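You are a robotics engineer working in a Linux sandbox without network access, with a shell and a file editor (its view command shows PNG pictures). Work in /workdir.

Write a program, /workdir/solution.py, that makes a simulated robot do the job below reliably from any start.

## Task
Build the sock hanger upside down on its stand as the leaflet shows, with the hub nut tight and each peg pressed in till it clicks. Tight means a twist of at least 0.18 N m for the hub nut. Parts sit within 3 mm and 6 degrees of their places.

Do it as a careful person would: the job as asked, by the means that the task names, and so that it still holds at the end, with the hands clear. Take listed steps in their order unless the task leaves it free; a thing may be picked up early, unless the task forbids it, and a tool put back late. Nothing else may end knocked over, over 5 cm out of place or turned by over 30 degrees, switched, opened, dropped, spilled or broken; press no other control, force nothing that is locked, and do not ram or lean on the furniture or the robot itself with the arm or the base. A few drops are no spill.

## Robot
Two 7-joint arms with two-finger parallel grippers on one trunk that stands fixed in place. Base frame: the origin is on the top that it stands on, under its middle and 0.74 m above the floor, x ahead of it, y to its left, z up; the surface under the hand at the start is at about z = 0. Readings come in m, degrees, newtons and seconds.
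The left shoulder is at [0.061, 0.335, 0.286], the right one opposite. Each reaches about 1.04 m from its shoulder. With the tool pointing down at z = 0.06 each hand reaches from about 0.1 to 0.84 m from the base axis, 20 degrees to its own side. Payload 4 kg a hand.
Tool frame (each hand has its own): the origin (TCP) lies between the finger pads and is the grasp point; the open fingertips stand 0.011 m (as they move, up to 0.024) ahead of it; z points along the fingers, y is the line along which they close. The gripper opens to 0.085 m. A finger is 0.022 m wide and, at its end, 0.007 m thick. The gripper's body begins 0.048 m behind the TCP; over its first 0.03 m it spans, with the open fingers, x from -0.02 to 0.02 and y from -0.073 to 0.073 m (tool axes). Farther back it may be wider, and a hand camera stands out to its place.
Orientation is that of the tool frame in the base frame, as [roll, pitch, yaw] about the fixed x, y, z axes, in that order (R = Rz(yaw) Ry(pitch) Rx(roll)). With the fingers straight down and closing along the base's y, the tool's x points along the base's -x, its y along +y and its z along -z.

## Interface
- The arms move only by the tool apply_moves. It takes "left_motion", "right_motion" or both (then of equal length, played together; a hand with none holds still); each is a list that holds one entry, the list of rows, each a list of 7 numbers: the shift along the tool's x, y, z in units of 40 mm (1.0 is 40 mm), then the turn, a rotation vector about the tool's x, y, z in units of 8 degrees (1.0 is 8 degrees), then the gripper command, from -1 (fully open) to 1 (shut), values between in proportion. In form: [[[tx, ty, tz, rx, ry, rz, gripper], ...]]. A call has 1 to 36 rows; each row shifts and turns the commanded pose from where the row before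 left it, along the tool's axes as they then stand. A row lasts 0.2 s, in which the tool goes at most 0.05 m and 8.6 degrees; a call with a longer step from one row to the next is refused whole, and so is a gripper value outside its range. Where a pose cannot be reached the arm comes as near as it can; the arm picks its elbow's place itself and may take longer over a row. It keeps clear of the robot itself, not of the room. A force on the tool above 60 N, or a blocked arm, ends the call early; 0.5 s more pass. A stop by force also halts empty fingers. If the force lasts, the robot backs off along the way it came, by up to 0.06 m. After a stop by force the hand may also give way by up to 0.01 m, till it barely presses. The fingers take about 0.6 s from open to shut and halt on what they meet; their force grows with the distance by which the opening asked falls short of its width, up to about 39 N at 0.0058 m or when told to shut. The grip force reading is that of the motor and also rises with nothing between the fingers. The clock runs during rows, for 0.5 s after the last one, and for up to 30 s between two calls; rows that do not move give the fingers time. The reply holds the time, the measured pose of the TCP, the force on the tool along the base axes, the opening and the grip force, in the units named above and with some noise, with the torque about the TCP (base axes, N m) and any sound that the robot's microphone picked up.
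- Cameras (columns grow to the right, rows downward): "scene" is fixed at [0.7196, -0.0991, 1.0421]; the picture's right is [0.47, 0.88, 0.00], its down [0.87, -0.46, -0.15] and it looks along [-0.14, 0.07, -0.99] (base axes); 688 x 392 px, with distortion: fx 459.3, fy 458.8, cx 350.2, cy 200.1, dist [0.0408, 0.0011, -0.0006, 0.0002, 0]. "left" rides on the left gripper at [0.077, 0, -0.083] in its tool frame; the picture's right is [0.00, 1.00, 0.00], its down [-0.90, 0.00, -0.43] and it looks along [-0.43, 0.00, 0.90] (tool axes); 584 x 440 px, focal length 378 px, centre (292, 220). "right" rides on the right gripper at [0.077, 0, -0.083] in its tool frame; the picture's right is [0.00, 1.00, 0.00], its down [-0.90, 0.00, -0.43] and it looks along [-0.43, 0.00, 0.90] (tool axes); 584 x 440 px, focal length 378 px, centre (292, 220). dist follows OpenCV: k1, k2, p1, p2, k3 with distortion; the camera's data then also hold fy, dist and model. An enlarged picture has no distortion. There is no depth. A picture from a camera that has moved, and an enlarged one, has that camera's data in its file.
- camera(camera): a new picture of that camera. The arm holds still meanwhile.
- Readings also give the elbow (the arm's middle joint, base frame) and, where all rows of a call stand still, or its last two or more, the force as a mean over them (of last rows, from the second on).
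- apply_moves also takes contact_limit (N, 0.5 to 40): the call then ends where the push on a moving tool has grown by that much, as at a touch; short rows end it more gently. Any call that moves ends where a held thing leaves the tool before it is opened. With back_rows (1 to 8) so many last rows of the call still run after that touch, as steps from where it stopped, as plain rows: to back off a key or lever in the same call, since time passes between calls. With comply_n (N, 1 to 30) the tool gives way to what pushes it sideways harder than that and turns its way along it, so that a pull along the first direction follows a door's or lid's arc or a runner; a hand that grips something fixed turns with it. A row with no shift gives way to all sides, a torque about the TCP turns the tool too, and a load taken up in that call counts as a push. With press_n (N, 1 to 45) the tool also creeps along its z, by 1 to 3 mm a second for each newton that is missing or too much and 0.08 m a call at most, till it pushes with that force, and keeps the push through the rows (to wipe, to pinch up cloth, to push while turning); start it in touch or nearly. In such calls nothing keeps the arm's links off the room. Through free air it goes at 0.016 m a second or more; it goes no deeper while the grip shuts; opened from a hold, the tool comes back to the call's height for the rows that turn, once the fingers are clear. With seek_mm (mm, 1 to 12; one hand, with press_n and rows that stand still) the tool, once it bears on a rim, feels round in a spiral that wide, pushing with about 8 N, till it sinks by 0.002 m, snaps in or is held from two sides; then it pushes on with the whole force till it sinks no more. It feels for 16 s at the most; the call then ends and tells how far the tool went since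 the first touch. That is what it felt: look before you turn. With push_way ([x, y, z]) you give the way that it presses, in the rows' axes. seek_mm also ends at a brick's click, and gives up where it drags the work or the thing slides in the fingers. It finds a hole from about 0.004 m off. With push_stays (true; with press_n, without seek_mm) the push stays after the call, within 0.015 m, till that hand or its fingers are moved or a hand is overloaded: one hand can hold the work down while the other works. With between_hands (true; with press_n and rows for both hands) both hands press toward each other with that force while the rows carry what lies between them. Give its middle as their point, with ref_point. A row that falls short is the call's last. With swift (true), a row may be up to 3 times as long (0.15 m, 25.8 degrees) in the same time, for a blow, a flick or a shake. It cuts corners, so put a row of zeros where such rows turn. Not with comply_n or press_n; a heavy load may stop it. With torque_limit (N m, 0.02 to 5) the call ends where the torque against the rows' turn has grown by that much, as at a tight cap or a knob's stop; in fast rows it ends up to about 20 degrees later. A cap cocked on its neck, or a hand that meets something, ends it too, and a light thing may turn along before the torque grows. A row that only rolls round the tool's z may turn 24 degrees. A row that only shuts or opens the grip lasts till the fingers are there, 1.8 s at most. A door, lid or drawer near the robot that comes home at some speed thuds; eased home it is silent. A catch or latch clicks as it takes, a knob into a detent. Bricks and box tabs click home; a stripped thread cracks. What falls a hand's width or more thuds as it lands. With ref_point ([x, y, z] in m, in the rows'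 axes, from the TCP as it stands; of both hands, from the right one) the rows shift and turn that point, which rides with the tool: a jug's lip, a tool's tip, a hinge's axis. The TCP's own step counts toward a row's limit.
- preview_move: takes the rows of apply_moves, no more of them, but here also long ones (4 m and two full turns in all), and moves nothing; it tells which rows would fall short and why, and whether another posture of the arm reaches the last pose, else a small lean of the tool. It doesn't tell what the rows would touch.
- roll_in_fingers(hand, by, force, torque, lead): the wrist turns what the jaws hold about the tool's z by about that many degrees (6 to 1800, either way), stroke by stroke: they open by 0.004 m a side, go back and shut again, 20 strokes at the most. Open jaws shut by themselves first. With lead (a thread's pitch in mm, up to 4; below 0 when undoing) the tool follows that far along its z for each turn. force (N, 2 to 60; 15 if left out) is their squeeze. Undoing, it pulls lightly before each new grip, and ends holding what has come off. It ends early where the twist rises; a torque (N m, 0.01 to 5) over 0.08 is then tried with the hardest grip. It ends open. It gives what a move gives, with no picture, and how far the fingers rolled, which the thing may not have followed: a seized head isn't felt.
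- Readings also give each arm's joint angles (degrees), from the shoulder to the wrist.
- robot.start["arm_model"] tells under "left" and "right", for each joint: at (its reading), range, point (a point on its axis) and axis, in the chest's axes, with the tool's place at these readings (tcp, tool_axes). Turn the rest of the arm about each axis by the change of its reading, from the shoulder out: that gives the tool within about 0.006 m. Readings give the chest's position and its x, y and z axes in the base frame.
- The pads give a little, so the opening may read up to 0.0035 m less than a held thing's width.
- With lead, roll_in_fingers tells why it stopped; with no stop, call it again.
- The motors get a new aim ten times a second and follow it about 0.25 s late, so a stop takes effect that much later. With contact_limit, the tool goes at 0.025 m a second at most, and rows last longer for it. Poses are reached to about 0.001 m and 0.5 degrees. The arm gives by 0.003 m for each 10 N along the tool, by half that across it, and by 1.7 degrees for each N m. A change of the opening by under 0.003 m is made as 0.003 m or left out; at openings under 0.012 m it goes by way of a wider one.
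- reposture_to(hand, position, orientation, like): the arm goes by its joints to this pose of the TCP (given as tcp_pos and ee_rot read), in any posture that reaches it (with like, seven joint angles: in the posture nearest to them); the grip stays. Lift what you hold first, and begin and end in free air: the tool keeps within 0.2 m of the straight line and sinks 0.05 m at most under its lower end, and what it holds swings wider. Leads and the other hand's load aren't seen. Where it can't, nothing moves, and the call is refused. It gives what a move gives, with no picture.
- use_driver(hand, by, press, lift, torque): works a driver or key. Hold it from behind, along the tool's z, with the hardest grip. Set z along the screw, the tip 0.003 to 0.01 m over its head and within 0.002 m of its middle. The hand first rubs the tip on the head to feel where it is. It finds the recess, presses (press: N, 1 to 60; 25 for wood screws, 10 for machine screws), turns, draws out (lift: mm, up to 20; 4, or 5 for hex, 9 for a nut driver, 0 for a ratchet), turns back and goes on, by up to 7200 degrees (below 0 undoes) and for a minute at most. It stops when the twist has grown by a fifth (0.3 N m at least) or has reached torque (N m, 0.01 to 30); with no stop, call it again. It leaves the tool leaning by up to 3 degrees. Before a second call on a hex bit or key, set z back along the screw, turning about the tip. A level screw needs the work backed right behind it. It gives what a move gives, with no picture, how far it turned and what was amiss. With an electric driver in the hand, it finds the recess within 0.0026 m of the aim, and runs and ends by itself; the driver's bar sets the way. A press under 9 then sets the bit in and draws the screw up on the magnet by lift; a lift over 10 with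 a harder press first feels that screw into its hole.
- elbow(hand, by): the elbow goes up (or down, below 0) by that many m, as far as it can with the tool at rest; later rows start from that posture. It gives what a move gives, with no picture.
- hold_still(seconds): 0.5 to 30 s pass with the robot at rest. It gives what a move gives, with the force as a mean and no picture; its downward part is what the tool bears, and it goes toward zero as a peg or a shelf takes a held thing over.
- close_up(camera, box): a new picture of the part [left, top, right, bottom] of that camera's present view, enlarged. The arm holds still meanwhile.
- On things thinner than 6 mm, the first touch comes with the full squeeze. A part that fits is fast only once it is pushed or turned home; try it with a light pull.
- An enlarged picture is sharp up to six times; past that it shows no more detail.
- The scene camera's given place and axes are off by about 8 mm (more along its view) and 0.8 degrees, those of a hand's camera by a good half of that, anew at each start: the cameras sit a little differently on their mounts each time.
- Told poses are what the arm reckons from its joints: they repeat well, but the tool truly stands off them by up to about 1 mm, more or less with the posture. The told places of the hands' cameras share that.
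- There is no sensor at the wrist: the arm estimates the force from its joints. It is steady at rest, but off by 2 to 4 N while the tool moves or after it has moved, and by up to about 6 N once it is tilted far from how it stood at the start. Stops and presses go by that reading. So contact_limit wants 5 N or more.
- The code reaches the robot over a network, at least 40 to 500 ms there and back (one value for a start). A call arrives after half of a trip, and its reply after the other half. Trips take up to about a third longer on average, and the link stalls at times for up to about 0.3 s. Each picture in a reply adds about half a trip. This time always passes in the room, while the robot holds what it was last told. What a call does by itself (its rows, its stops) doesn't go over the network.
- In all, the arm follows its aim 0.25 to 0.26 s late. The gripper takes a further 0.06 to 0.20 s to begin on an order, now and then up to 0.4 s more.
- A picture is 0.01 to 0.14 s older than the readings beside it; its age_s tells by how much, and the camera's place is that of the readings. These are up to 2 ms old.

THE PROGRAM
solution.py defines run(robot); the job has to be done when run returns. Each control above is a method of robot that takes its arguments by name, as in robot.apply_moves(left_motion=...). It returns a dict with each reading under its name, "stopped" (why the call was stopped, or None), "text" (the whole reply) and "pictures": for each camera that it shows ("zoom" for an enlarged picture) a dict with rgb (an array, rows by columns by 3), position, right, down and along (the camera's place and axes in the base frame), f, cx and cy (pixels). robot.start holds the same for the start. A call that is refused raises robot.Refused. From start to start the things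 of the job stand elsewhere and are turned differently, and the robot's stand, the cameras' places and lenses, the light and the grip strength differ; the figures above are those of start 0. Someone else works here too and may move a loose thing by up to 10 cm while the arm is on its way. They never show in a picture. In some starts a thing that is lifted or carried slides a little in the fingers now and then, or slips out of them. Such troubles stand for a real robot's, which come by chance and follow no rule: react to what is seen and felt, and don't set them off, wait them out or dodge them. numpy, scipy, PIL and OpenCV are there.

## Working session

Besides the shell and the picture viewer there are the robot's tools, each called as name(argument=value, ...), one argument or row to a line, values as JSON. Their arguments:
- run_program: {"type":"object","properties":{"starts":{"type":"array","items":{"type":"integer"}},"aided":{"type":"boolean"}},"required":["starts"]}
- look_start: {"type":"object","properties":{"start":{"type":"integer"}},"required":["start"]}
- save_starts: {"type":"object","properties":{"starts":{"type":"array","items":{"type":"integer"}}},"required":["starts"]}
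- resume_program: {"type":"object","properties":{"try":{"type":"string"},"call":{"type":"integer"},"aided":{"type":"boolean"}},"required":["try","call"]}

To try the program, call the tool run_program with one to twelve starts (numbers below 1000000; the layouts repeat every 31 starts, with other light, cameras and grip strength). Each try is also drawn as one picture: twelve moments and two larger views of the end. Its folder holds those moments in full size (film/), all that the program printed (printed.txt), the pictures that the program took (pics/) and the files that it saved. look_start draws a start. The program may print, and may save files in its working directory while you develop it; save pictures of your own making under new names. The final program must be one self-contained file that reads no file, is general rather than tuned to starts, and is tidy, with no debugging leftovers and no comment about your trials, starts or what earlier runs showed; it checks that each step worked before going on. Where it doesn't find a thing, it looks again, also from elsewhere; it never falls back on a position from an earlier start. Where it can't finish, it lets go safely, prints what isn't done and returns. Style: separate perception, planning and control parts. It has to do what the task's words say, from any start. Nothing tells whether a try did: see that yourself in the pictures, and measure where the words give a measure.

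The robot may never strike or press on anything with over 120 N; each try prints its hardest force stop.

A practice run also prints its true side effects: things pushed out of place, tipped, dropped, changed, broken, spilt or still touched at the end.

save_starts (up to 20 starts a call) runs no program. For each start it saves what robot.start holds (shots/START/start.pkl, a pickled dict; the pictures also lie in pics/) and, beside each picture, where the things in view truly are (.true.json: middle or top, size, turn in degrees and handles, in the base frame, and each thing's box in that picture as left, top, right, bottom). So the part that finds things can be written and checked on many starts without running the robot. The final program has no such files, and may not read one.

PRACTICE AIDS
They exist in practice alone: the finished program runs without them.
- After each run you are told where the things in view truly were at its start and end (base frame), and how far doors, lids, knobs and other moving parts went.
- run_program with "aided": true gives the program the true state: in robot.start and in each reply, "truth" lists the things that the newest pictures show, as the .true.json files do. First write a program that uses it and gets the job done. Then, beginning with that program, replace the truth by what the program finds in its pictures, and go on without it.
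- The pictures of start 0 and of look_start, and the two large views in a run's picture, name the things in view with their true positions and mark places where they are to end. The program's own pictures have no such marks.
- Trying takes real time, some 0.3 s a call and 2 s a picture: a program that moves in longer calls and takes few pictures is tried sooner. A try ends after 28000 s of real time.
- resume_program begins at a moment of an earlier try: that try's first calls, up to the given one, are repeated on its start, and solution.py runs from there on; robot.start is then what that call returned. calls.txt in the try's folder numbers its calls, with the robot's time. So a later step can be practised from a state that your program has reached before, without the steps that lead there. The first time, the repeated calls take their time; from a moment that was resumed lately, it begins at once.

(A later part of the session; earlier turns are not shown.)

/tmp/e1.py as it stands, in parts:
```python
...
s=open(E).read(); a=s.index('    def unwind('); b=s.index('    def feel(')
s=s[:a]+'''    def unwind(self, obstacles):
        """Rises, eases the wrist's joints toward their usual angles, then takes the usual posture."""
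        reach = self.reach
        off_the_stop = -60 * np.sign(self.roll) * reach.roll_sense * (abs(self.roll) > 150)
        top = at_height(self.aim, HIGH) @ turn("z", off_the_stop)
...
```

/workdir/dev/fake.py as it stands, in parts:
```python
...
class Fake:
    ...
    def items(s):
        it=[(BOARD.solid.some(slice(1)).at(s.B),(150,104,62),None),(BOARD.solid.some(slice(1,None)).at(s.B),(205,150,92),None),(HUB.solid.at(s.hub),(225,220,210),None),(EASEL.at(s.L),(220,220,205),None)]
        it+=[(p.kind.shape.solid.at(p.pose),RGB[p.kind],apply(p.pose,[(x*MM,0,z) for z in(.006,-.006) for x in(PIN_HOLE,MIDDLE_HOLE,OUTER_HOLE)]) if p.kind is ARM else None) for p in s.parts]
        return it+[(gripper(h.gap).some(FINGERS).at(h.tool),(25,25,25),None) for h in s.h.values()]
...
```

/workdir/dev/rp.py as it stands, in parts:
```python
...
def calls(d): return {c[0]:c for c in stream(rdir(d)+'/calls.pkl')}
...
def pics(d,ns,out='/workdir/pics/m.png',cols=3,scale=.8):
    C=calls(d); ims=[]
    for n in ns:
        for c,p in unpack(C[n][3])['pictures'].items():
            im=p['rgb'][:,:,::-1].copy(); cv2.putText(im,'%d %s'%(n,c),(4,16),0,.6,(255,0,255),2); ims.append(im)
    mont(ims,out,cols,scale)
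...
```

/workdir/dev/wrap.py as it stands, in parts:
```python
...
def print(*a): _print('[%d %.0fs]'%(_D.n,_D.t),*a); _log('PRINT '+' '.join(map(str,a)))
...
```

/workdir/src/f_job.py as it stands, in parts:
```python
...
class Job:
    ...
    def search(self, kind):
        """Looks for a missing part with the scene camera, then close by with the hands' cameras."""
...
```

View /workdir/pics/m.png

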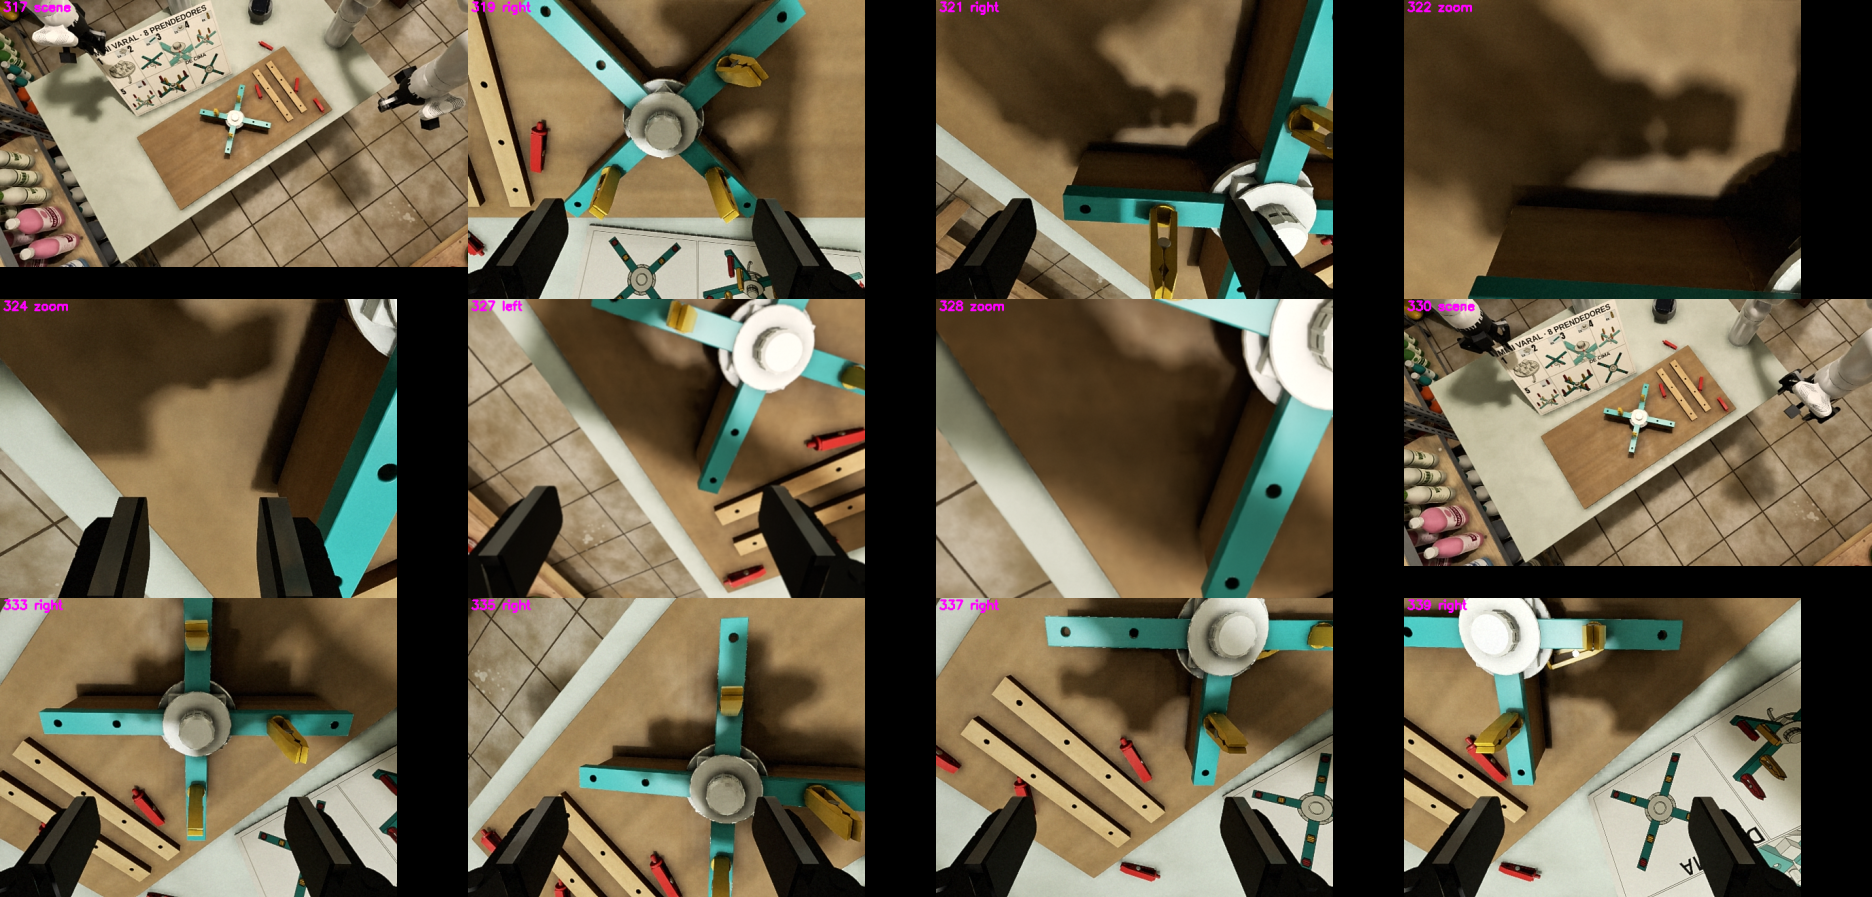

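```bash
cd /workdir/dev; ./tr 019_start2 20 70 190 | grep -v "fit_pose\|STATE\|inspect ->\|close_up\|camera\|mv2 +" | cut -c1-190; python -c "
from rp import *
C=calls('019_start2'); ns=[n for n in C if 22<n<70 and C[n][1] in('camera',)]; print(ns)
pics('019_start2',ns[:8],cols=4,scale=.68)"
```

```text
 20 36.7 calibrate -> (<1.8 0.4 1.1 y-0.2 t1>, <505.6 -3.4 -1.1 y134.9 t0>, <505.7 -3.5 74.9 y179.9 t0>, 0.7352)
 20 36.7 clear_the_stand ()
 20 36.7 plan_grasp -> Grasp(<607.7 101.1 40.5 y-15.1 t0> o42 w28 c0.0)
 20 36.7 plan_grasp -> Grasp(<607.7 101.1 40.5 y-15.1 t0> o42 w28 c0.0)
 20 36.7 plan_grasp -> Grasp(<441.1 132.4 38.0 y176.9 t3> o26 w12 c2.6)
 20 36.7 plan_grasp -> Grasp(<445.9 132.1 38.6 y176.9 t3> o26 w12 c2.1)
 20 36.7 plan_grasp -> None
 20 36.7 plan_grasp -> None
 20 36.7 plan_grasp -> None
 20 36.7 plan_grasp -> None
 20 36.7 plan_grasp -> None
 20 36.7 plan_grasp -> None
 20 36.7 inspect (right, red<356.9 61.1 18.1 y-153.1 t87> s0.82)
 21 42.4 # R mv11 +5.7s <358.3 61.6 138.0 y27.1 t0> g85.3 F[1, -1, -1] q70,36,28,92,-20,57,-8 
 22 42.4 find_parts -> (yellow<429.2 27.1 18.3 y147.0 t87> s0.87, yellow<266.7 11.7 18.3 y141.0 t87> s0.84, red<358.4 59.0 18.3 y-153.0 t87> s0.88, red<164.3 55.3 18.3 y-111.0 t87> s0.78, re
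 23 42.4 locate -> yellow<427.4 29.3 18.4 y147.5 t87> s0.80
 23 42.4 locate -> red<364.1 62.0 18.6 y29.1 t87> s0.81
 23 42.4 plan_grasp -> Grasp(<374.7 68.1 44.6 y29.0 t11> o26 w12 c4.7)
 23 42.4 plan_grasp -> Grasp(<607.7 101.1 40.5 y-15.1 t0> o42 w28 c0.0)
 23 42.4 plan_grasp -> Grasp(<607.7 101.1 40.5 y-15.1 t0> o42 w28 c0.0)
 23 42.4 plan_grasp -> Grasp(<441.1 132.4 38.0 y176.9 t3> o21 w12 c2.6)
 23 42.4 plan_grasp -> Grasp(<445.9 132.1 38.6 y176.9 t3> o26 w12 c2.1)
 23 42.4 plan_grasp -> None
 23 42.4 plan_grasp -> None
 23 42.4 plan_grasp -> None
 23 42.4 plan_grasp -> None
 24 49.6 # R mv12 +7.2s <449.9 -420.3 330.8 y-20.1 t0> g85.3 F[0, -1, -2] q28,16,55,89,-14,82,8 
 24 49.6 inspect (left, yellow<427.4 29.3 18.4 y147.5 t87> s0.80)
 25 52.6 # L mv11 +3.0s <428.8 27.7 138.0 y57.3 t0> g85.3 F[-1, 1, -1] q72,42,54,96,-38,62,-64 
 26 52.6 find_parts -> (yellow<425.7 29.1 18.6 y153.6 t87> s0.85, red<358.9 61.9 18.6 y-152.4 t87> s0.87)
 27 52.6 locate -> yellow<426.7 31.8 19.0 y147.9 t86> s0.80
 27 52.6 locate -> red<363.2 63.4 19.0 y29.8 t88> s0.78
 27 52.6 plan_grasp -> None
 27 52.6 plan_grasp -> None
 27 52.6 pick (left, yellow<426.7 31.8 19.0 y147.9 t86> s0.80)
 27 52.6 plan_grasp -> Grasp(<409.5 51.7 43.8 y-32.1 t19> o30 w16 c8.6)
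 27 52.6 approach (left, yellow<426.7 31.8 19.0 y147.9 t86> s0.80, <409.5 51.7 43.8 y-32.1 t19>, 0.0305)
 28 60.4 # L mv15 +7.8s <415.3 58.4 69.6 y-32.3 t20> g30.9 F[-2, 3, 2] q38,42,21,101,-39,55,37 
 30 61.9 approach -> <408.9 51.9 43.8 y-32.2 t19>
 31 63.6 # L mv2 cl=6 +1.7s <409.2 51.6 44.1 y-32.3 t20> g30.9 F[-3, 2, 0] q38,44,19,102,-41,52,39 
 31 63.6 feel -> 0.0003125
 32 64.9 # L mv1 +1.3s <410.0 51.6 45.3 y-32.2 t19> g15.0 F[-2, 1, 4] q38,44,19,102,-41,52,39 
 32 64.9 shut_on -> True
 33 66.1 put_aside (left)
 33 66.1 plan_put_aside -> <421.7 -58.7 44.6 y-90.0 t3>
 34 71.7 # L mv24 +5.6s <422.0 -58.5 230.0 y-90.1 t3> g0.0 F[-2, 1, 2] q56,35,15,72,-7,76,48 stopped=stopped in row 20 (left hand): the held thing left the tool; the commanded pose is now th
 34 71.7 PRINT Trying again: the yellow peg slipped out of the left hand.
 35 72.9 # L mv1 +1.2s <421.8 -58.5 229.5 y-90.1 t3> g13.9 F[-3, 1, 1] q56,35,15,72,-7,76,48 
 35 72.9 clear_the_stand ()
 35 72.9 plan_grasp -> Grasp(<607.7 101.1 40.5 y-15.1 t0> o42 w28 c0.0)
 35 72.9 plan_grasp -> Grasp(<607.7 101.1 40.5 y-15.1 t0> o42 w28 c0.0)
 35 72.9 plan_grasp -> Grasp(<441.1 132.4 38.0 y176.9 t3> o26 w12 c2.5)
 35 72.9 plan_grasp -> Grasp(<445.9 132.1 38.6 y176.9 t3> o26 w12 c2.1)
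 35 72.9 plan_grasp -> None
 35 72.9 plan_grasp -> None
 35 72.9 plan_grasp -> Grasp(<429.8 -84.2 39.6 y-180.0 t3> o26 w12 c0.9)
 35 72.9 plan_grasp -> Grasp(<414.0 -84.2 39.6 y180.0 t3> o26 w12 c0.9)
 35 72.9 plan_grasp -> None
 35 72.9 plan_grasp -> None
 35 72.9 inspect (left, red<363.2 63.4 19.0 y29.8 t88> s0.78)
 36 76.8 # L mv9 +3.9s <361.9 62.4 138.6 y-150.2 t0> g85.3 F[-3, 1, 0] q41,25,-0,109,0,46,109 
 37 76.8 find_parts -> (yellow<440.7 138.6 18.8 y171.7 t87> s0.77, yellow<512.7 145.9 18.8 y-170.3 t87> s0.60, yellow<480.6 -40.0 18.8 y-74.3 t87> s0.57, red<358.3 61.5 18.8 y-152.3 t87> s0.
 38 76.8 locate -> red<363.5 64.4 19.7 y29.7 t89> s0.83
 38 76.8 plan_grasp -> Grasp(<371.0 68.3 43.3 y29.9 t13> o21 w12 c4.3)
 38 76.8 plan_grasp -> Grasp(<607.7 101.1 40.5 y-15.1 t0> o42 w28 c0.0)
 38 76.8 plan_grasp -> Grasp(<607.7 101.1 40.5 y-15.1 t0> o42 w28 c0.0)
 38 76.8 plan_grasp -> None
 38 76.8 plan_grasp -> None
 38 76.8 plan_grasp -> Grasp(<429.8 -84.2 39.6 y-180.0 t3> o26 w12 c0.9)
 38 76.8 plan_grasp -> Grasp(<414.0 -84.2 39.6 y180.0 t3> o26 w12 c0.9)
 38 76.8 plan_grasp -> Grasp(<445.7 137.9 38.8 y171.7 t3> o26 w12 c2.7)
 38 76.8 plan_grasp -> Grasp(<450.5 137.2 39.3 y171.7 t3> o26 w12 c2.4)
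 38 76.8 plan_grasp -> None
 38 76.8 plan_grasp -> None
 38 76.8 inspect (left, yellow<525.2 134.3 18.1 y164.9 t87> s0.63)
 39 84.7 # L mv18 +7.9s <527.7 133.6 136.9 y-14.9 t0> g85.3 F[-2, 2, 1] q44,39,34,90,-25,59,13 
 40 84.7 find_parts -> (yellow<522.4 137.4 18.7 y165.6 t87> s0.87, yellow<427.6 134.6 18.7 y177.6 t87> s0.85, red<356.0 304.5 18.7 y-122.4 t87> s0.70, red<363.4 71.0 18.7 y-164.4 t87> s0.39)
 41 84.7 locate -> yellow<522.9 137.1 19.3 y168.3 t88> s0.83
 41 84.7 plan_grasp -> None
 41 84.7 plan_grasp -> None
 41 84.7 pick (left, yellow<522.9 137.1 19.3 y168.3 t88> s0.83)
 41 84.7 plan_grasp -> Grasp(<543.1 132.5 38.7 y-11.7 t2> o26 w12 c2.0)
 41 84.7 approach (left, yellow<522.9 137.1 19.3 y168.3 t88> s0.83, <543.1 132.5 38.7 y-11.7 t2>, 0.0261)
 42 89.5 # L mv5 +4.8s <544.2 131.6 65.9 y-11.5 t2> g25.5 F[-4, 0, 1] q42,48,33,87,-28,56,12 
 46 93.4 approach -> <542.6 132.3 38.8 y-11.5 t2>
 47 95.0 # L mv2 cl=6 +1.6s <542.8 133.1 39.5 y-11.4 t2> g25.5 F[-2, 0, -1] q41,50,32,88,-29,52,12 
 47 95.0 feel -> 0.000697
 48 96.5 # L mv1 +1.5s <542.8 133.0 39.7 y-11.4 t2> g11.9 F[-2, 0, -1] q41,50,32,88,-29,52,12 
 48 96.5 shut_on -> True
 49 97.7 put_aside (left)
 49 97.7 plan_put_aside -> <429.5 82.4 38.7 y-180.0 t3>
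 50 105.5 # L mv30 +7.8s <429.0 83.4 66.1 y179.8 t3> g11.9 F[-2, 2, -1] q32,36,-4,108,7,34,139 
 51 107.7 # L mv2 cl=6 +2.2s <428.7 83.0 39.7 y179.8 t3> g11.9 F[-3, 1, 1] q33,39,-3,109,8,30,138 stopped=stopped in row 1 (left hand): the force on the tool changed by as much as was asked;
 51 107.7 feel -> 0.01298
 52 109.1 # L mv1 +1.4s <429.7 83.1 39.6 y179.8 t3> g25.8 F[-3, 1, 0] q33,39,-3,109,8,30,138 
 53 110.3 plan_grasp -> Grasp(<607.7 101.1 40.5 y-15.1 t0> o42 w28 c0.0)
 53 110.3 plan_grasp -> Grasp(<607.7 101.1 40.5 y-15.1 t0> o42 w28 c0.0)
 53 110.3 plan_grasp -> Grasp(<429.8 -84.2 39.6 y-180.0 t3> o26 w12 c0.9)
 53 110.3 plan_grasp -> Grasp(<414.0 -84.2 39.6 y180.0 t3> o26 w12 c0.9)
 53 110.3 plan_grasp -> None
 53 110.3 plan_grasp -> None
 53 110.3 plan_grasp -> None
 53 110.3 plan_grasp -> None
 54 114.1 # L mv10 +3.8s <450.4 421.2 330.1 y-120.0 t0> g25.8 F[0, 1, 0] q-3,13,13,88,-3,80,136 
 54 114.1 inspect (right, yellow<427.6 134.6 18.7 y177.6 t87> s0.85)
 55 117.9 # R mv14 +3.8s <429.5 135.4 140.0 y-2.5 t0> g85.3 F[0, 1, -1] q68,49,34,68,-27,70,-37 
 56 117.9 find_parts -> (yellow<438.5 132.1 18.3 y177.0 t87> s0.90, yellow<444.2 81.2 18.3 y177.0 t87> s0.90, red<301.4 206.9 18.3 y-177.0 t87> s0.84, red<365.2 63.3 18.3 y-153.0 t87> s0.76,
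 57 117.9 locate -> yellow<436.8 132.5 18.6 y176.6 t87> s0.88
 57 117.9 locate -> yellow<451.5 82.5 18.4 y0.1 t87> s0.85
 57 117.9 plan_grasp -> Grasp(<441.7 132.2 38.6 y176.6 t3> o26 w12 c2.4)
 57 117.9 plan_grasp -> Grasp(<607.7 101.1 40.5 y-15.1 t0> o42 w28 c0.0)
 57 117.9 plan_grasp -> Grasp(<607.7 101.1 40.5 y-15.1 t0> o42 w28 c0.0)
 57 117.9 plan_grasp -> Grasp(<429.8 -84.2 39.6 y-180.0 t3> o26 w12 c0.9)
 57 117.9 plan_grasp -> Grasp(<414.0 -84.2 39.6 y180.0 t3> o26 w12 c0.9)
 57 117.9 plan_grasp -> None
 57 117.9 plan_grasp -> None
 57 117.9 inspect (right, yellow<480.6 -40.0 18.8 y-74.3 t87> s0.57)
 58 124.1 # R mv10 +6.2s <480.7 -37.6 141.0 y-74.4 t0> g85.3 F[0, 1, -2] q64,44,52,89,-37,65,-79 
 59 124.1 find_parts -> (arm<603.2 -67.1 18.3 y-129.1 t0> s0.77, yellow<259.6 22.4 18.4 y140.9 t87> s0.84, yellow<443.1 88.4 18.4 y-171.1 t87> s0.83, yellow<439.0 141.6 18.4 y164.9 t87> s0.7
 60 124.1 locate -> yellow<486.5 -56.6 24.3 y106.2 t84> s0.56
 60 124.1 plan_grasp -> None
 60 124.1 plan_grasp -> None
 60 124.1 pick (right, yellow<486.5 -56.6 24.3 y106.2 t84> s0.56)
 60 124.1 plan_grasp -> None
 60 124.1 plan_drag -> None
 60 124.1 PRINT Trying again: the right hand finds no grasp on the yellow peg.
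 60 124.1 clear_the_stand ()
 60 124.1 plan_grasp -> Grasp(<607.7 101.1 40.5 y-15.1 t0> o42 w28 c0.0)
 60 124.1 plan_grasp -> Grasp(<607.7 101.1 40.5 y-15.1 t0> o42 w28 c0.0)
 60 124.1 plan_grasp -> Grasp(<441.8 132.2 38.6 y176.6 t3> o26 w12 c2.5)
 60 124.1 plan_grasp -> Grasp(<446.7 131.9 39.2 y176.6 t3> o26 w12 c2.1)
 60 124.1 plan_grasp -> Grasp(<457.4 82.5 39.0 y-179.9 t3> o26 w12 c1.3)
 60 124.1 plan_grasp -> Grasp(<441.6 82.5 39.0 y-179.9 t3> o26 w12 c1.4)
 60 124.1 plan_grasp -> None
 60 124.1 plan_grasp -> None
 60 124.1 plan_grasp -> None
 60 124.1 plan_grasp -> None
 60 124.1 inspect (right, red<365.2 63.3 18.3 y-153.0 t87> s0.76)
 61 135.2 # R mv14 +11.1s <367.5 64.9 140.6 y26.8 t0> g85.3 F[0, -1, -1] q68,37,27,90,-18,57,-10 
 63 136.4 find_parts -> (yellow<266.6 11.9 18.4 y141.0 t87> s0.84, yellow<444.3 81.4 18.4 y177.0 t87> s0.68, yellow<409.0 136.8 18.4 y171.0 t87> s0.46, red<358.3 59.2 18.4 y-153.0 t87> s0.85
 64 136.4 locate -> red<364.1 62.2 18.8 y29.1 t88> s0.84
 64 136.4 plan_grasp -> Grasp(<374.8 68.2 44.7 y29.1 t12> o26 w12 c4.7)
 64 136.4 plan_grasp -> Grasp(<607.7 101.1 40.5 y-15.1 t0> o42 w28 c0.0)
 64 136.4 plan_grasp -> Grasp(<607.7 101.1 40.5 y-15.1 t0> o42 w28 c0.0)
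 64 136.4 plan_grasp -> Grasp(<441.8 132.2 38.6 y176.6 t3> o26 w12 c2.5)
 64 136.4 plan_grasp -> Grasp(<446.7 131.9 39.2 y176.6 t3> o26 w12 c2.1)
 64 136.4 plan_grasp -> Grasp(<457.4 82.5 39.0 y-179.9 t3> o26 w12 c1.3)
 64 136.4 plan_grasp -> Grasp(<441.6 82.5 39.0 y-179.9 t3> o26 w12 c1.4)
 64 136.4 plan_grasp -> None
 64 136.4 plan_grasp -> None
 65 143.1 # R mv12 +6.7s <450.9 -420.8 327.0 y-20.0 t0> g85.3 F[-1, 2, -2] q27,17,55,90,-14,81,8 
 66 144.3 inspect (left, yellow<486.5 -56.6 24.3 y106.2 t84> s0.56)
 67 147.6 # L mv12 +3.3s <487.9 -58.3 144.0 y-71.0 t0> g85.3 F[-2, 2, 0] q49,44,13,71,-10,66,36 
 68 147.6 find_parts -> (arm<600.4 -68.6 18.4 y-128.3 t0> s0.86, yellow<441.0 90.5 18.5 y-170.3 t87> s0.79, yellow<436.3 143.8 18.5 y159.7 t87> s0.74, yellow<484.7 -46.4 18.5 y-74.3 t87> s0.
 69 147.6 locate -> yellow<487.7 -57.0 20.9 y106.0 t89> s0.45
 69 147.6 find_parts -> (arm<579.2 -73.1 91.4 y-128.3 t0> s0.42, yellow<457.1 47.4 91.5 y171.7 t87> s0.60, yellow<460.3 12.9 91.5 y-170.3 t87> s0.50, red<415.3 3.3 91.5 y-152.3 t87> s0.54)
 69 147.6 locate -> yellow<462.9 58.9 82.8 y176.6 t87> s0.49
 69 147.6 locate -> yellow<489.2 12.8 94.6 y4.6 t88> s0.40
 69 147.6 PRINT Trying again: the yellow peg is not where it was seen.
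 69 147.6 clear_the_stand ()
 69 147.6 plan_grasp -> Grasp(<607.7 101.1 40.5 y-15.1 t0> o42 w28 c0.0)
 69 147.6 plan_grasp -> Grasp(<607.7 101.1 40.5 y-15.1 t0> o42 w28 c0.0)
 69 147.6 plan_grasp -> Grasp(<434.8 132.6 39.0 y176.6 t3> o21 w12 c2.1)
 69 147.6 plan_grasp -> Grasp(<446.7 131.9 39.2 y176.6 t3> o26 w12 c2.1)
 69 147.6 plan_grasp -> Grasp(<457.4 82.5 39.0 y-179.9 t3> o26 w12 c1.3)
 69 147.6 plan_grasp -> Grasp(<441.6 82.5 39.0 y-179.9 t3> o26 w12 c1.4)
 69 147.6 plan_grasp -> None
 69 147.6 plan_grasp -> None
 70 163.1 # L mv12 +15.5s <451.0 420.9 329.8 y-20.0 t0> g85.3 F[-3, -1, -1] q13,14,34,89,-8,80,42 
 70 163.1 inspect (right, red<364.1 62.2 18.8 y29.1 t88> s0.84)
[26, 37, 40, 56, 59, 63, 68]
```

View /workdir/pics/m.png

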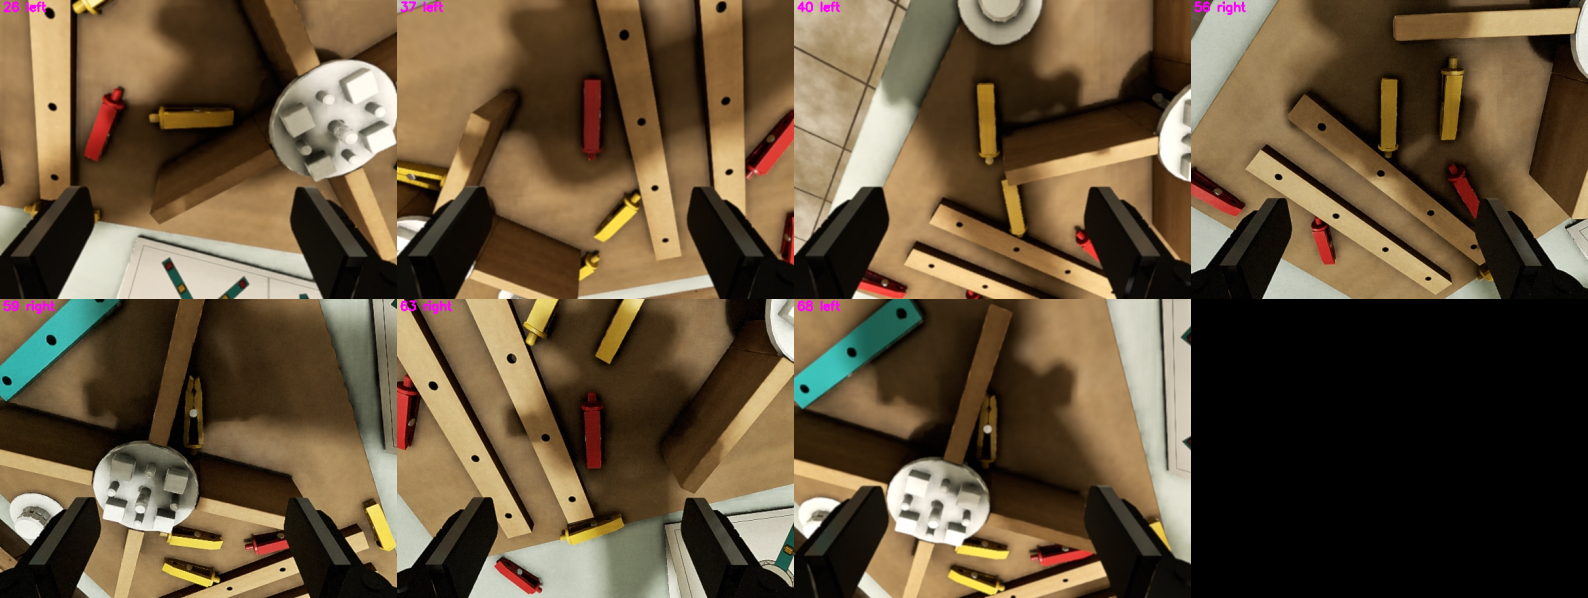

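```bash
cd /workdir/runs; python - <<'E'
import re,glob,collections
stat=collections.defaultdict(lambda:collections.Counter())
for f in sorted(glob.glob('01[2-9]_*/trace.txt')):
    L=open(f).read().split('\n'); last=None
    for i,l in enumerate(L):
        if 'approach (' in l and 'plan_' in L[i-1]:
            g=[x for x in L[i-3:i] if 'plan_grasp -> Grasp' in x][-1]
            m=re.search(r'Grasp\(<(\S+) (\S+) (\S+) y(\S+) t(\d+)> o(\d+) w(\d+) c(\S+)\)',g); kind=re.search(r'approach \((\w+), (\w+)',l)
            k=kind.group(2) if kind.group(2) not in('red','yellow') else 'peg'
            last=(k,'w'+m.group(7),'t<15' if int(m.group(5))<15 else 't>=15'); stat[last]['n']+=1; lastl=f[:12]+g[:4]+' '+m.group(0)+' '+re.search(r'<.*?> s\S+',l).group(0); stage='first'
        if 'line_up (' in l: stage='line'
        if 'Trying again' in l and last:
            for key in('slipped','fingers missed the','has moved','slid too far','has slid in','does not sit','another grip'):
                if key in l:
                    stat[last][key]+=1
                    if key in('slipped','fingers missed the'): print(key[:7],stage,lastl)
for k in sorted(stat): print(k,dict(stat[k]))
E
```

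```text
slipped line 012_start4/t100  Grasp(<643.7 -253.9 38.1 y-92.0 t0> o34 w20 c1.0) <643.8 -253.9 17.1 y88.0 t0> s0.99,
slipped first 012_start4/t218  Grasp(<457.3 -150.9 38.7 y-0.7 t12> o26 w12 c1.5) <446.1 -150.8 18.7 y-0.7 t88> s0.83,
slipped line 012_start4/t293  Grasp(<572.0 272.9 44.6 y-3.8 t4> o18 w12 c3.8) <566.6 272.7 20.0 y-3.8 t86> s0.79,
slipped line 012_start4/t342  Grasp(<507.4 180.2 51.6 y89.9 t2> o26 w12 c0.6) <507.2 173.8 31.2 y89.9 t88> s0.51,
slipped first 014_start0/t433  Grasp(<355.5 101.6 46.7 y-80.6 t11> o30 w16 c7.8) <360.4 69.8 19.9 y99.2 t87> s0.90,
fingers first 015_start10/275  Grasp(<694.3 45.0 37.2 y68.7 t2> o29 w15 c2.4) <692.5 38.7 14.9 y68.7 t89> s0.74,
fingers first 015_start10/288  Grasp(<687.9 34.4 37.8 y68.1 t5> o29 w15 c5.8) <691.5 37.7 11.8 y68.1 t89> s0.89,
fingers first 015_start8/t167  Grasp(<708.2 281.0 37.7 y50.6 t2> o29 w15 c0.4) <704.4 275.9 17.3 y50.6 t88> s0.69,
slipped line 015_start8/t182  Grasp(<690.7 75.9 40.6 y6.2 t2> o26 w12 c2.6) <683.3 75.4 22.3 y6.4 t74> s0.85,
fingers first 015_start8/t532  Grasp(<312.3 144.9 35.3 y95.0 t1> o29 w15 c0.5) <311.9 151.5 13.1 y-85.0 t89> s0.86,
slipped first 019_start1/t 30  Grasp(<511.6 68.0 43.5 y20.0 t20> o30 w16 c9.5) <538.6 69.0 19.4 y-160.0 t87> s0.84,
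fingers first 019_start1/t 44  Grasp(<484.0 86.3 45.8 y-29.0 t11> o29 w15 c5.2) <487.2 79.1 19.9 y151.0 t88> s0.85,
fingers first 019_start1/t 62  Grasp(<492.7 76.6 44.9 y154.4 t11> o29 w15 c6.3) <486.8 74.1 19.2 y154.4 t90> s0.73,
fingers first 019_start1/t 88  Grasp(<483.6 86.6 43.1 y-25.0 t19> o29 w15 c5.3) <486.4 76.8 20.1 y155.0 t89> s0.85,
fingers first 019_start1/t109  Grasp(<482.9 78.9 44.2 y157.3 t14> o24 w15 c7.3) <486.1 70.7 18.6 y157.3 t88> s0.66,
fingers first 019_start1/t454  Grasp(<493.5 78.0 43.8 y160.9 t20> o29 w15 c9.1) <485.9 71.0 19.5 y160.9 t88> s0.78,
fingers first 019_start1/t597  Grasp(<499.5 70.4 42.5 y-13.2 t22> o29 w15 c18.8) <484.9 63.9 18.5 y166.8 t88> s0.77,
slipped first 019_start2/t 27  Grasp(<409.5 51.7 43.8 y-32.1 t19> o30 w16 c8.6) <426.7 31.8 19.0 y147.9 t86> s0.80,
('arm', 'w12', 't<15') {'n': 1}
('arm', 'w20', 't<15') {'n': 71, 'has moved': 3, 'another grip': 2, 'slipped': 1}
('arm', 'w20', 't>=15') {'n': 1}
('hub', 'w28', 't<15') {'n': 24, 'another grip': 5, 'has moved': 1}
('peg', 'w12', 't<15') {'n': 119, 'another grip': 2, 'has moved': 4, 'slipped': 4, 'has slid in': 3, 'slid too far': 1}
('peg', 'w12', 't>=15') {'n': 7, 'slid too far': 1}
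('peg', 'w15', 't<15') {'n': 14, 'fingers missed the': 7, 'does not sit': 2, 'has slid in': 1, 'has moved': 1}
('peg', 'w15', 't>=15') {'n': 4, 'fingers missed the': 3, 'has moved': 1}
('peg', 'w16', 't<15') {'n': 9, 'slipped': 1}
('peg', 'w16', 't>=15') {'n': 4, 'slipped': 2}
('peg', 'w67', 't<15') {'n': 3, 'another grip': 1}
('peg', 'w67', 't>=15') {'n': 4, 'another grip': 1}
```

```bash
cd /workdir/runs; python - <<'E'
import re,glob
for f in sorted(glob.glob('01[2-9]_*/trace.txt')):
    L=open(f).read().split('\n')
    for i,l in enumerate(L):
        if 'approach (' in l and 'plan_' in L[i-1] and 'nut' not in l and 'arm' not in l:
            g=[x for x in L[i-3:i] if 'plan_grasp -> Grasp' in x][-1]
            if ' w15 ' not in g: continue
            m=re.search(r'Grasp\(<(\S+) (\S+) (\S+) y(\S+) t(\d+)> o(\d+) w(\d+) c(\S+)\)',g)
            p=re.search(r'<(\S+) (\S+) (\S+) y(\S+) t(\d+)> s(\S+),',l)
            out=[]
            for x in L[i+1:i+16]:
                if 'feel ->' in x: out.append('short %.1f'%(float(x.split()[-1])*1000))
                if 'mv1 ' in x and out and len(out)<2: out.append(' '.join(re.search(r'<\S+ \S+ (\S+) .*> (g\S+) (F\[.*?\])',x).groups()))
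                if 'shut_on' in x: out.append(x.split()[-1]); break
                if 'Trying' in x: out.append(x[-25:]); break
            print(f[:11],g[:4],'tool z',m.group(3),'t',m.group(5),'| peg z',p.group(3),'t',p.group(5),'s',p.group(6),'|',*out)
E
cd ../dev; python -c "
from rp import *
pics('019_start1',[43,46,61,64,87,453+3],cols=3,scale=.8)" 2>&1 | tail -1; ./tr 019_start1 43 51 170
```

```text
015_start10 275  tool z 37.2 t 2 | peg z 14.9 t 89 s 0.74 | short -0.9 38.3 g0.0 F[0, -1, 4] False
015_start10 288  tool z 37.8 t 5 | peg z 11.8 t 89 s 0.89 | short 0.2 38.0 g0.0 F[-2, 0, 1] False
015_start8/ 167  tool z 37.7 t 2 | peg z 17.3 t 88 s 0.69 | short 0.4 38.3 g0.0 F[2, 0, -1] False
015_start8/ 263  tool z 32.5 t 3 | peg z 12.6 t 88 s 0.85 | short 0.4 33.1 g15.9 F[0, 0, -1] True
015_start8/ 317  tool z 49.4 t 12 | peg z 29.5 t 88 s 0.70 | short -0.4 49.2 g16.8 F[-1, 2, 0] True
015_start8/ 532  tool z 35.3 t 1 | peg z 13.1 t 89 s 0.86 | short -0.0 37.7 g0.0 F[-1, 0, 1] False
015_start8/ 545  tool z 33.8 t 1 | peg z 9.5 t 89 s 0.89 | short -0.2 33.7 g16.8 F[0, 2, 0] True
019_start0/ 513  tool z 40.4 t 2 | peg z 20.0 t 88 s 0.70 | short -0.7 39.8 g16.4 F[2, 1, 2] True
019_start1/  44  tool z 45.8 t 11 | peg z 19.9 t 88 s 0.85 | short -0.5 48.3 g0.0 F[0, 3, 6] False
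019_start1/  62  tool z 44.9 t 11 | peg z 19.2 t 90 s 0.73 | short 0.2 48.5 g0.0 F[3, 2, 4] False
019_start1/  88  tool z 43.1 t 19 | peg z 20.1 t 89 s 0.85 | short 0.1 46.4 g0.0 F[-1, 3, 7] False
019_start1/ 109  tool z 44.2 t 14 | peg z 18.6 t 88 s 0.66 | short 0.1 49.3 g0.0 F[3, 2, 4] False
019_start1/ 454  tool z 43.8 t 20 | peg z 19.5 t 88 s 0.78 | short 0.0 48.1 g0.0 F[-1, 1, 8] False
019_start1/ 591  tool z 43.9 t 24 | peg z 19.9 t 89 s 0.84 | n: the red peg has moved.
019_start1/ 597  tool z 42.5 t 22 | peg z 18.5 t 88 s 0.77 | short -0.1 45.6 g0.0 F[2, 2, 3] False
019_start1/ 633  tool z 40.3 t 1 | peg z 20.0 t 89 s 0.87 | short 0.9 41.6 g16.6 F[-2, 0, 1] True
019_start2/ 322  tool z 111.5 t 5 | peg z 90.9 t 86 s 0.73 | the yellow peg has moved.
019_start6/ 465  tool z 33.2 t 2 | peg z 9.2 t 89 s 0.91 | short -0.5 33.2 g16.9 F[0, 0, 0] True
 43 82.9 # camera left
 43 82.9 fit_pose -> (<506.3 -8.8 0.1 y90.5 t0>, 0.731)
 43 82.9 find_parts -> (yellow<431.3 119.3 19.3 y156.5 t87> s0.85, yellow<541.0 143.9 19.3 y168.5 t87> s0.85, red<526.3 221.6 19.3 y174.5 t87> s0.77, red<485.8 80.0 19.3 
 44 82.9 # close_up left box=(155, 78, 442, 294)
 44 82.9 locate -> yellow<432.8 118.2 19.7 y157.4 t86> s0.76
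 44 82.9 locate -> red<487.2 79.1 19.9 y151.0 t88> s0.85
 44 82.9 inspect -> red<487.2 79.1 19.9 y151.0 t88> s0.85
 44 82.9 plan_grasp -> None
 44 82.9 plan_grasp -> None
 44 82.9 pick (left, red<487.2 79.1 19.9 y151.0 t88> s0.85)
 44 82.9 plan_grasp -> Grasp(<484.0 86.3 45.8 y-29.0 t11> o29 w15 c5.2)
 44 82.9 approach (left, red<487.2 79.1 19.9 y151.0 t88> s0.85, <484.0 86.3 45.8 y-29.0 t11>, 0.029)
 45 87.7 # L mv3 +4.8s <487.3 90.6 73.6 y-28.8 t11> g29.1 F[-1, 1, 1] q26,42,5,94,-19,49,20 
 46 87.7 # close_up left box=(148, 117, 451, 345)
 46 87.7 fit_pose -> (<485.7 79.4 20.0 y150.9 t88>, 0.6478)
 47 89.1 # L mv2 +1.4s <484.4 89.1 62.5 y-28.8 t11> g29.1 F[-1, 1, 0] q26,42,5,95,-19,48,20 
 47 89.1 approach -> <482.6 86.7 45.9 y-29.1 t11>
 48 90.6 # L mv2 cl=6 +1.5s <482.6 86.1 45.5 y-28.8 t11> g29.1 F[-1, 1, 1] q26,44,5,95,-19,45,20 
 48 90.6 feel -> -0.0004645
 49 91.9 # L mv1 +1.3s <485.0 88.0 48.3 y-29.2 t10> g0.0 F[0, 3, 6] q26,44,5,95,-19,46,20 
 49 91.9 shut_on -> False
 50 93.3 # L mv1 +1.4s <484.5 88.1 48.1 y-29.3 t11> g28.8 F[-1, 0, 0] q26,44,5,95,-19,46,20 
 51 94.4 # L mv2 +1.1s <485.8 90.4 73.5 y-29.3 t11> g28.8 F[-1, 2, 1] q26,42,5,94,-18,49,20 
 51 94.4 PRINT Trying again: the fingers missed the red peg.
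 51 94.4 clear_the_stand ()
 51 94.4 plan_grasp -> Grasp(<630.0 -56.3 40.4 y68.9 t11> o26 w12 c3.5)
 51 94.4 plan_grasp -> None
 51 94.4 plan_grasp -> None
 51 94.4 plan_grasp -> None
 51 94.4 plan_grasp -> None
 51 94.4 plan_grasp -> None
 51 94.4 plan_grasp -> None
 51 94.4 plan_grasp -> None
 51 94.4 plan_grasp -> None
 51 94.4 plan_grasp -> None
 51 94.4 plan_grasp -> None
 51 94.4 inspect (left, yellow<541.0 143.9 19.3 y168.5 t87> s0.85)
```

```bash
cd /workdir/runs; python - <<'E'
import re,glob,math,collections
c=collections.Counter()
for f in sorted(glob.glob('01[2-9]_*/trace.txt')):
    L=open(f).read().split('\n')
    for i,l in enumerate(L):
        if 'approach (' in l and 'plan_' in L[i-1] and 'nut' not in l and 'arm' not in l:
            g=[x for x in L[i-3:i] if 'plan_grasp -> Grasp' in x][-1]
            m=re.search(r'Grasp\(<(\S+) (\S+) (\S+) y(\S+) t(\d+)> o(\d+) w(\d+) c(\S+)\)',g)
            p=re.search(r'<(\S+) (\S+) (\S+) y(\S+) t(\d+)> s(\S+),',l)
            if m.group(7)!='12': continue
            d=math.dist([float(m.group(k)) for k in(1,2,3)],[float(p.group(k)) for k in(1,2,3)])
            dep=float(p.group(3))-float(m.group(3))+24.7*math.cos(math.radians(float(m.group(5))))
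            c[round(dep/2)*2,int(m.group(5))>8]+=1
        if ' drag (' in l:
            pk=[x for x in L[i-5:i] if 'pick (' in x][-1]; out=[]
            for x in L[i+1:i+14]:
                if 'feel ->' in x: out.append('short %.1f'%(float(x.split()[-1])*1000))
                if 'press_n' in x or 'cl=' in x: out.append(' '.join(re.search(r's <(\S+ \S+ \S+) .*> g\S+ (F\[.*?\])',x).groups()))
                if 'Trying' in x: break
            kind=re.search(r'(red|yellow|arm|nut)',pk).group(1)
            nx=[x for x in L[i+1:i+120] if 'inspect -> ' in x and kind in x][:1]
            print(f[:12],l[:4],re.search(r'\w+<.*',pk).group(0),'|',re.search(r'y\S+ t\d+>, \[.*\]',l).group(0),'|',*out,'| next',nx[0].split('->')[1] if nx else None)
print(sorted(c.items()))
E
```

```text
012_start0/t  26  peg<431.5 -65.8 18.9 y-56.6 t88> s0.73) | y30.0 t15>, [-0.043, -0.025, 0.0] | short 5.9 | next None
012_start11/  39  peg<427.8 38.9 20.1 y141.3 t88> s0.86) | y-118.3 t15>, [-0.043, -0.025, 0.0] | short 4.6 | next None
019_start0/t  32  peg<431.9 -64.9 19.6 y-56.4 t88> s0.79) | y-60.0 t45>, [-0.043, -0.025, 0.0] | short 1.9 384.3 -104.8 37.5 F[2, 3, 2] | next  red peg<414.6 -76.5 19.4 y-55.4 t89> s0.74
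019_start1/t 510  peg<484.7 67.6 19.5 y166.7 t88> s0.81) | y60.0 t30>, [0.015, 0.026, 0.0] | short -0.2 502.7 95.3 40.8 F[-1, 1, 1] | next  red peg<485.2 66.6 20.0 y166.5 t87> s0.82
019_start1/t 520  peg<485.2 66.6 20.0 y166.5 t87> s0.82) | y60.0 t30>, [0.015, 0.026, 0.0] | short 0.2 504.3 94.6 38.7 F[-1, 0, 0] | next  red peg<427.1 311.0 19.9 y64.1 t88> s0.83
019_start1/t 559  peg<484.7 66.2 19.6 y166.7 t88> s0.83) | y60.0 t30>, [0.015, 0.026, 0.0] | short -0.1 502.4 94.2 38.5 F[-2, 0, -1] | next  red peg<484.9 64.5 19.3 y167.4 t90> s0.62
019_start1/t 570  peg<484.9 64.5 19.3 y167.4 t90> s0.62) | y30.0 t30>, [0.015, 0.026, 0.0] | | next  red peg<445.0 32.7 21.3 y140.9 t88> s0.51
019_start1/t 620  peg<484.0 57.4 18.8 y169.3 t87> s0.78) | y30.0 t30>, [0.013, 0.048, 0.0] | short -0.4 508.6 108.7 47.1 F[2, -3, 9] | next  red peg<502.6 111.9 20.0 y161.2 t89> s0.87
[((-2, False), 3), ((-2, True), 12), ((0, False), 11), ((0, True), 4), ((2, False), 4), ((2, True), 5), ((4, False), 75), ((4, True), 8), ((6, False), 4)]
```

```bash
cd /workdir/runs; ls 019_start2 019_start2/pics | head -20; for f in 01[459]_*/trace.txt; do echo -n "${f:0:11} "; grep -B6 "press_peg (" $f | grep "fit_load" | sed -E 's/.*\[([^,]*), ([^,]*), ([^,]*), ([^,]*), ([^,]*), ([^]]*)\].*, (0\.[0-9]{2}).*/\1,\3,\4,\5(\7)/' | tr '\n' ' '; echo; done
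```

```text
019_start2:
calls.pkl
calls.txt
film
film.png
pics
printed.txt
solution.py
states.pkl
trace.txt

019_start2/pics:
000_left.json
000_left.png
000_right.json
000_right.png
000_scene.json
000_scene.png
004_scene.json
004_scene.png
014_start0/ 0.5,33.8,-0.3,0.7(0.74) -1.2,31.6,0.2,1.4(0.86) 2.6,42.9,-0.6,-0.5(0.77) 0.4,34.5,3.2,0.6(0.67) -0.9,38.4,2.5,0.4(0.72) 0.3,29.2,6.0,0.4(0.74) -1.0,33.7,0.0,0.3(0.68) -3.1,31.6,-0.1,0.6(0.81) -0.3,34.6,-0.0,0.7(0.73) 
015_start1/ 0.3,41.7,0.1,0.8(0.81) 2.4,33.3,-0.1,1.7(0.66) 
015_start10 -0.2,31.9,-0.6,1.7(0.75) 2.4,35.0,0.0,-0.3(0.70) -2.1,34.0,-1.2,0.2(0.76) -0.9,35.5,1.2,0.7(0.69) -1.0,34.2,1.2,-0.3(0.70) -0.8,32.9,0.7,-0.9(0.71) -2.2,33.8,-0.9,0.6(0.72) -0.9,33.2,-3.8,-0.6(0.70) 
015_start6/ 
015_start7/ -1.2,31.4,-1.3,-0.6(0.73) -0.4,33.8,-2.3,0.1(0.76) 0.7,31.0,2.1,0.9(0.80) -2.8,35.0,-0.7,0.3(0.77) -1.7,33.8,-0.5,0.2(0.73) 1.2,32.0,-2.4,0.3(0.83) -2.1,33.4,-0.1,-0.7(0.76) -1.3,32.8,-0.4,0.8(0.74) 
015_start8/ 1.9,42.1,-0.1,0.2(0.70) 1.8,35.6,-0.5,0.9(0.72) -0.1,31.6,1.7,0.5(0.72) 3.9,25.0,0.7,-7.7(0.49) 0.3,33.6,-2.4,0.5(0.68) -1.0,33.4,2.1,0.4(0.71) -7.6,32.8,1.8,-0.7(0.78) -1.4,31.8,-0.5,1.7(0.70) 
019_start0/ -0.8,41.9,-0.4,0.8(0.67) 1.6,35.3,0.0,2.7(0.72) -2.9,32.9,-0.2,-1.1(0.75) 1.2,37.3,0.2,2.2(0.77) 0.4,34.3,-0.4,0.8(0.78) 0.3,33.8,2.7,-0.2(0.68) -0.0,34.6,-0.3,1.7(0.70) 0.1,34.2,0.1,2.4(0.75) 0.0,33.5,0.6,1.4(0.74) 
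019_start1/ -1.8,36.5,0.3,-0.0(0.80) -1.8,30.5,-0.1,0.5(0.78) -0.1,42.5,-0.3,0.8(0.71) 2.4,34.9,-0.4,2.5(0.78) 0.2,38.7,-0.1,0.7(0.70) -1.9,33.9,0.2,-4.4(0.71) -0.5,33.1,2.3,-0.7(0.70) 
019_start2/ 0.2,31.3,0.2,0.4(0.68) 2.2,40.8,0.1,1.8(0.68) -1.6,27.9,0.6,4.3(0.66) 
019_start5/ 0.3,33.9,0.4,0.5(0.72) 1.0,35.1,0.4,0.8(0.75) 0.0,35.1,-0.3,-0.2(0.80) -0.5,33.8,-2.2,1.5(0.71) 0.5,34.6,0.8,-0.5(0.83) -0.8,32.8,1.7,0.1(0.76) -1.4,40.9,-0.3,0.0(0.64) -1.3,40.3,-0.2,1.6(0.69) 
019_start6/ -0.4,33.4,0.0,1.5(0.76) -1.7,31.9,-0.1,0.6(0.80) 4.8,43.8,-0.4,-9.1(0.70) -1.3,32.4,0.8,0.2(0.77) -0.3,34.0,2.2,0.1(0.65) -2.7,33.1,-0.3,-0.0(0.73) -1.8,33.6,0.1,1.2(0.73) 1.0,33.7,-0.2,1.0(0.64) 
019_start9/ -2.1,33.1,2.4,0.3(0.73) -0.5,34.0,0.9,-0.4(0.72) 0.1,29.4,-2.9,1.0(0.64) 2.1,33.0,0.8,6.9(0.72) -2.3,31.6,-0.3,1.0(0.72) -0.2,32.7,-1.3,-0.2(0.67) -0.7,32.2,-0.1,-0.0(0.71) 0.4,34.5,1.7,-0.4(0.72) 
```

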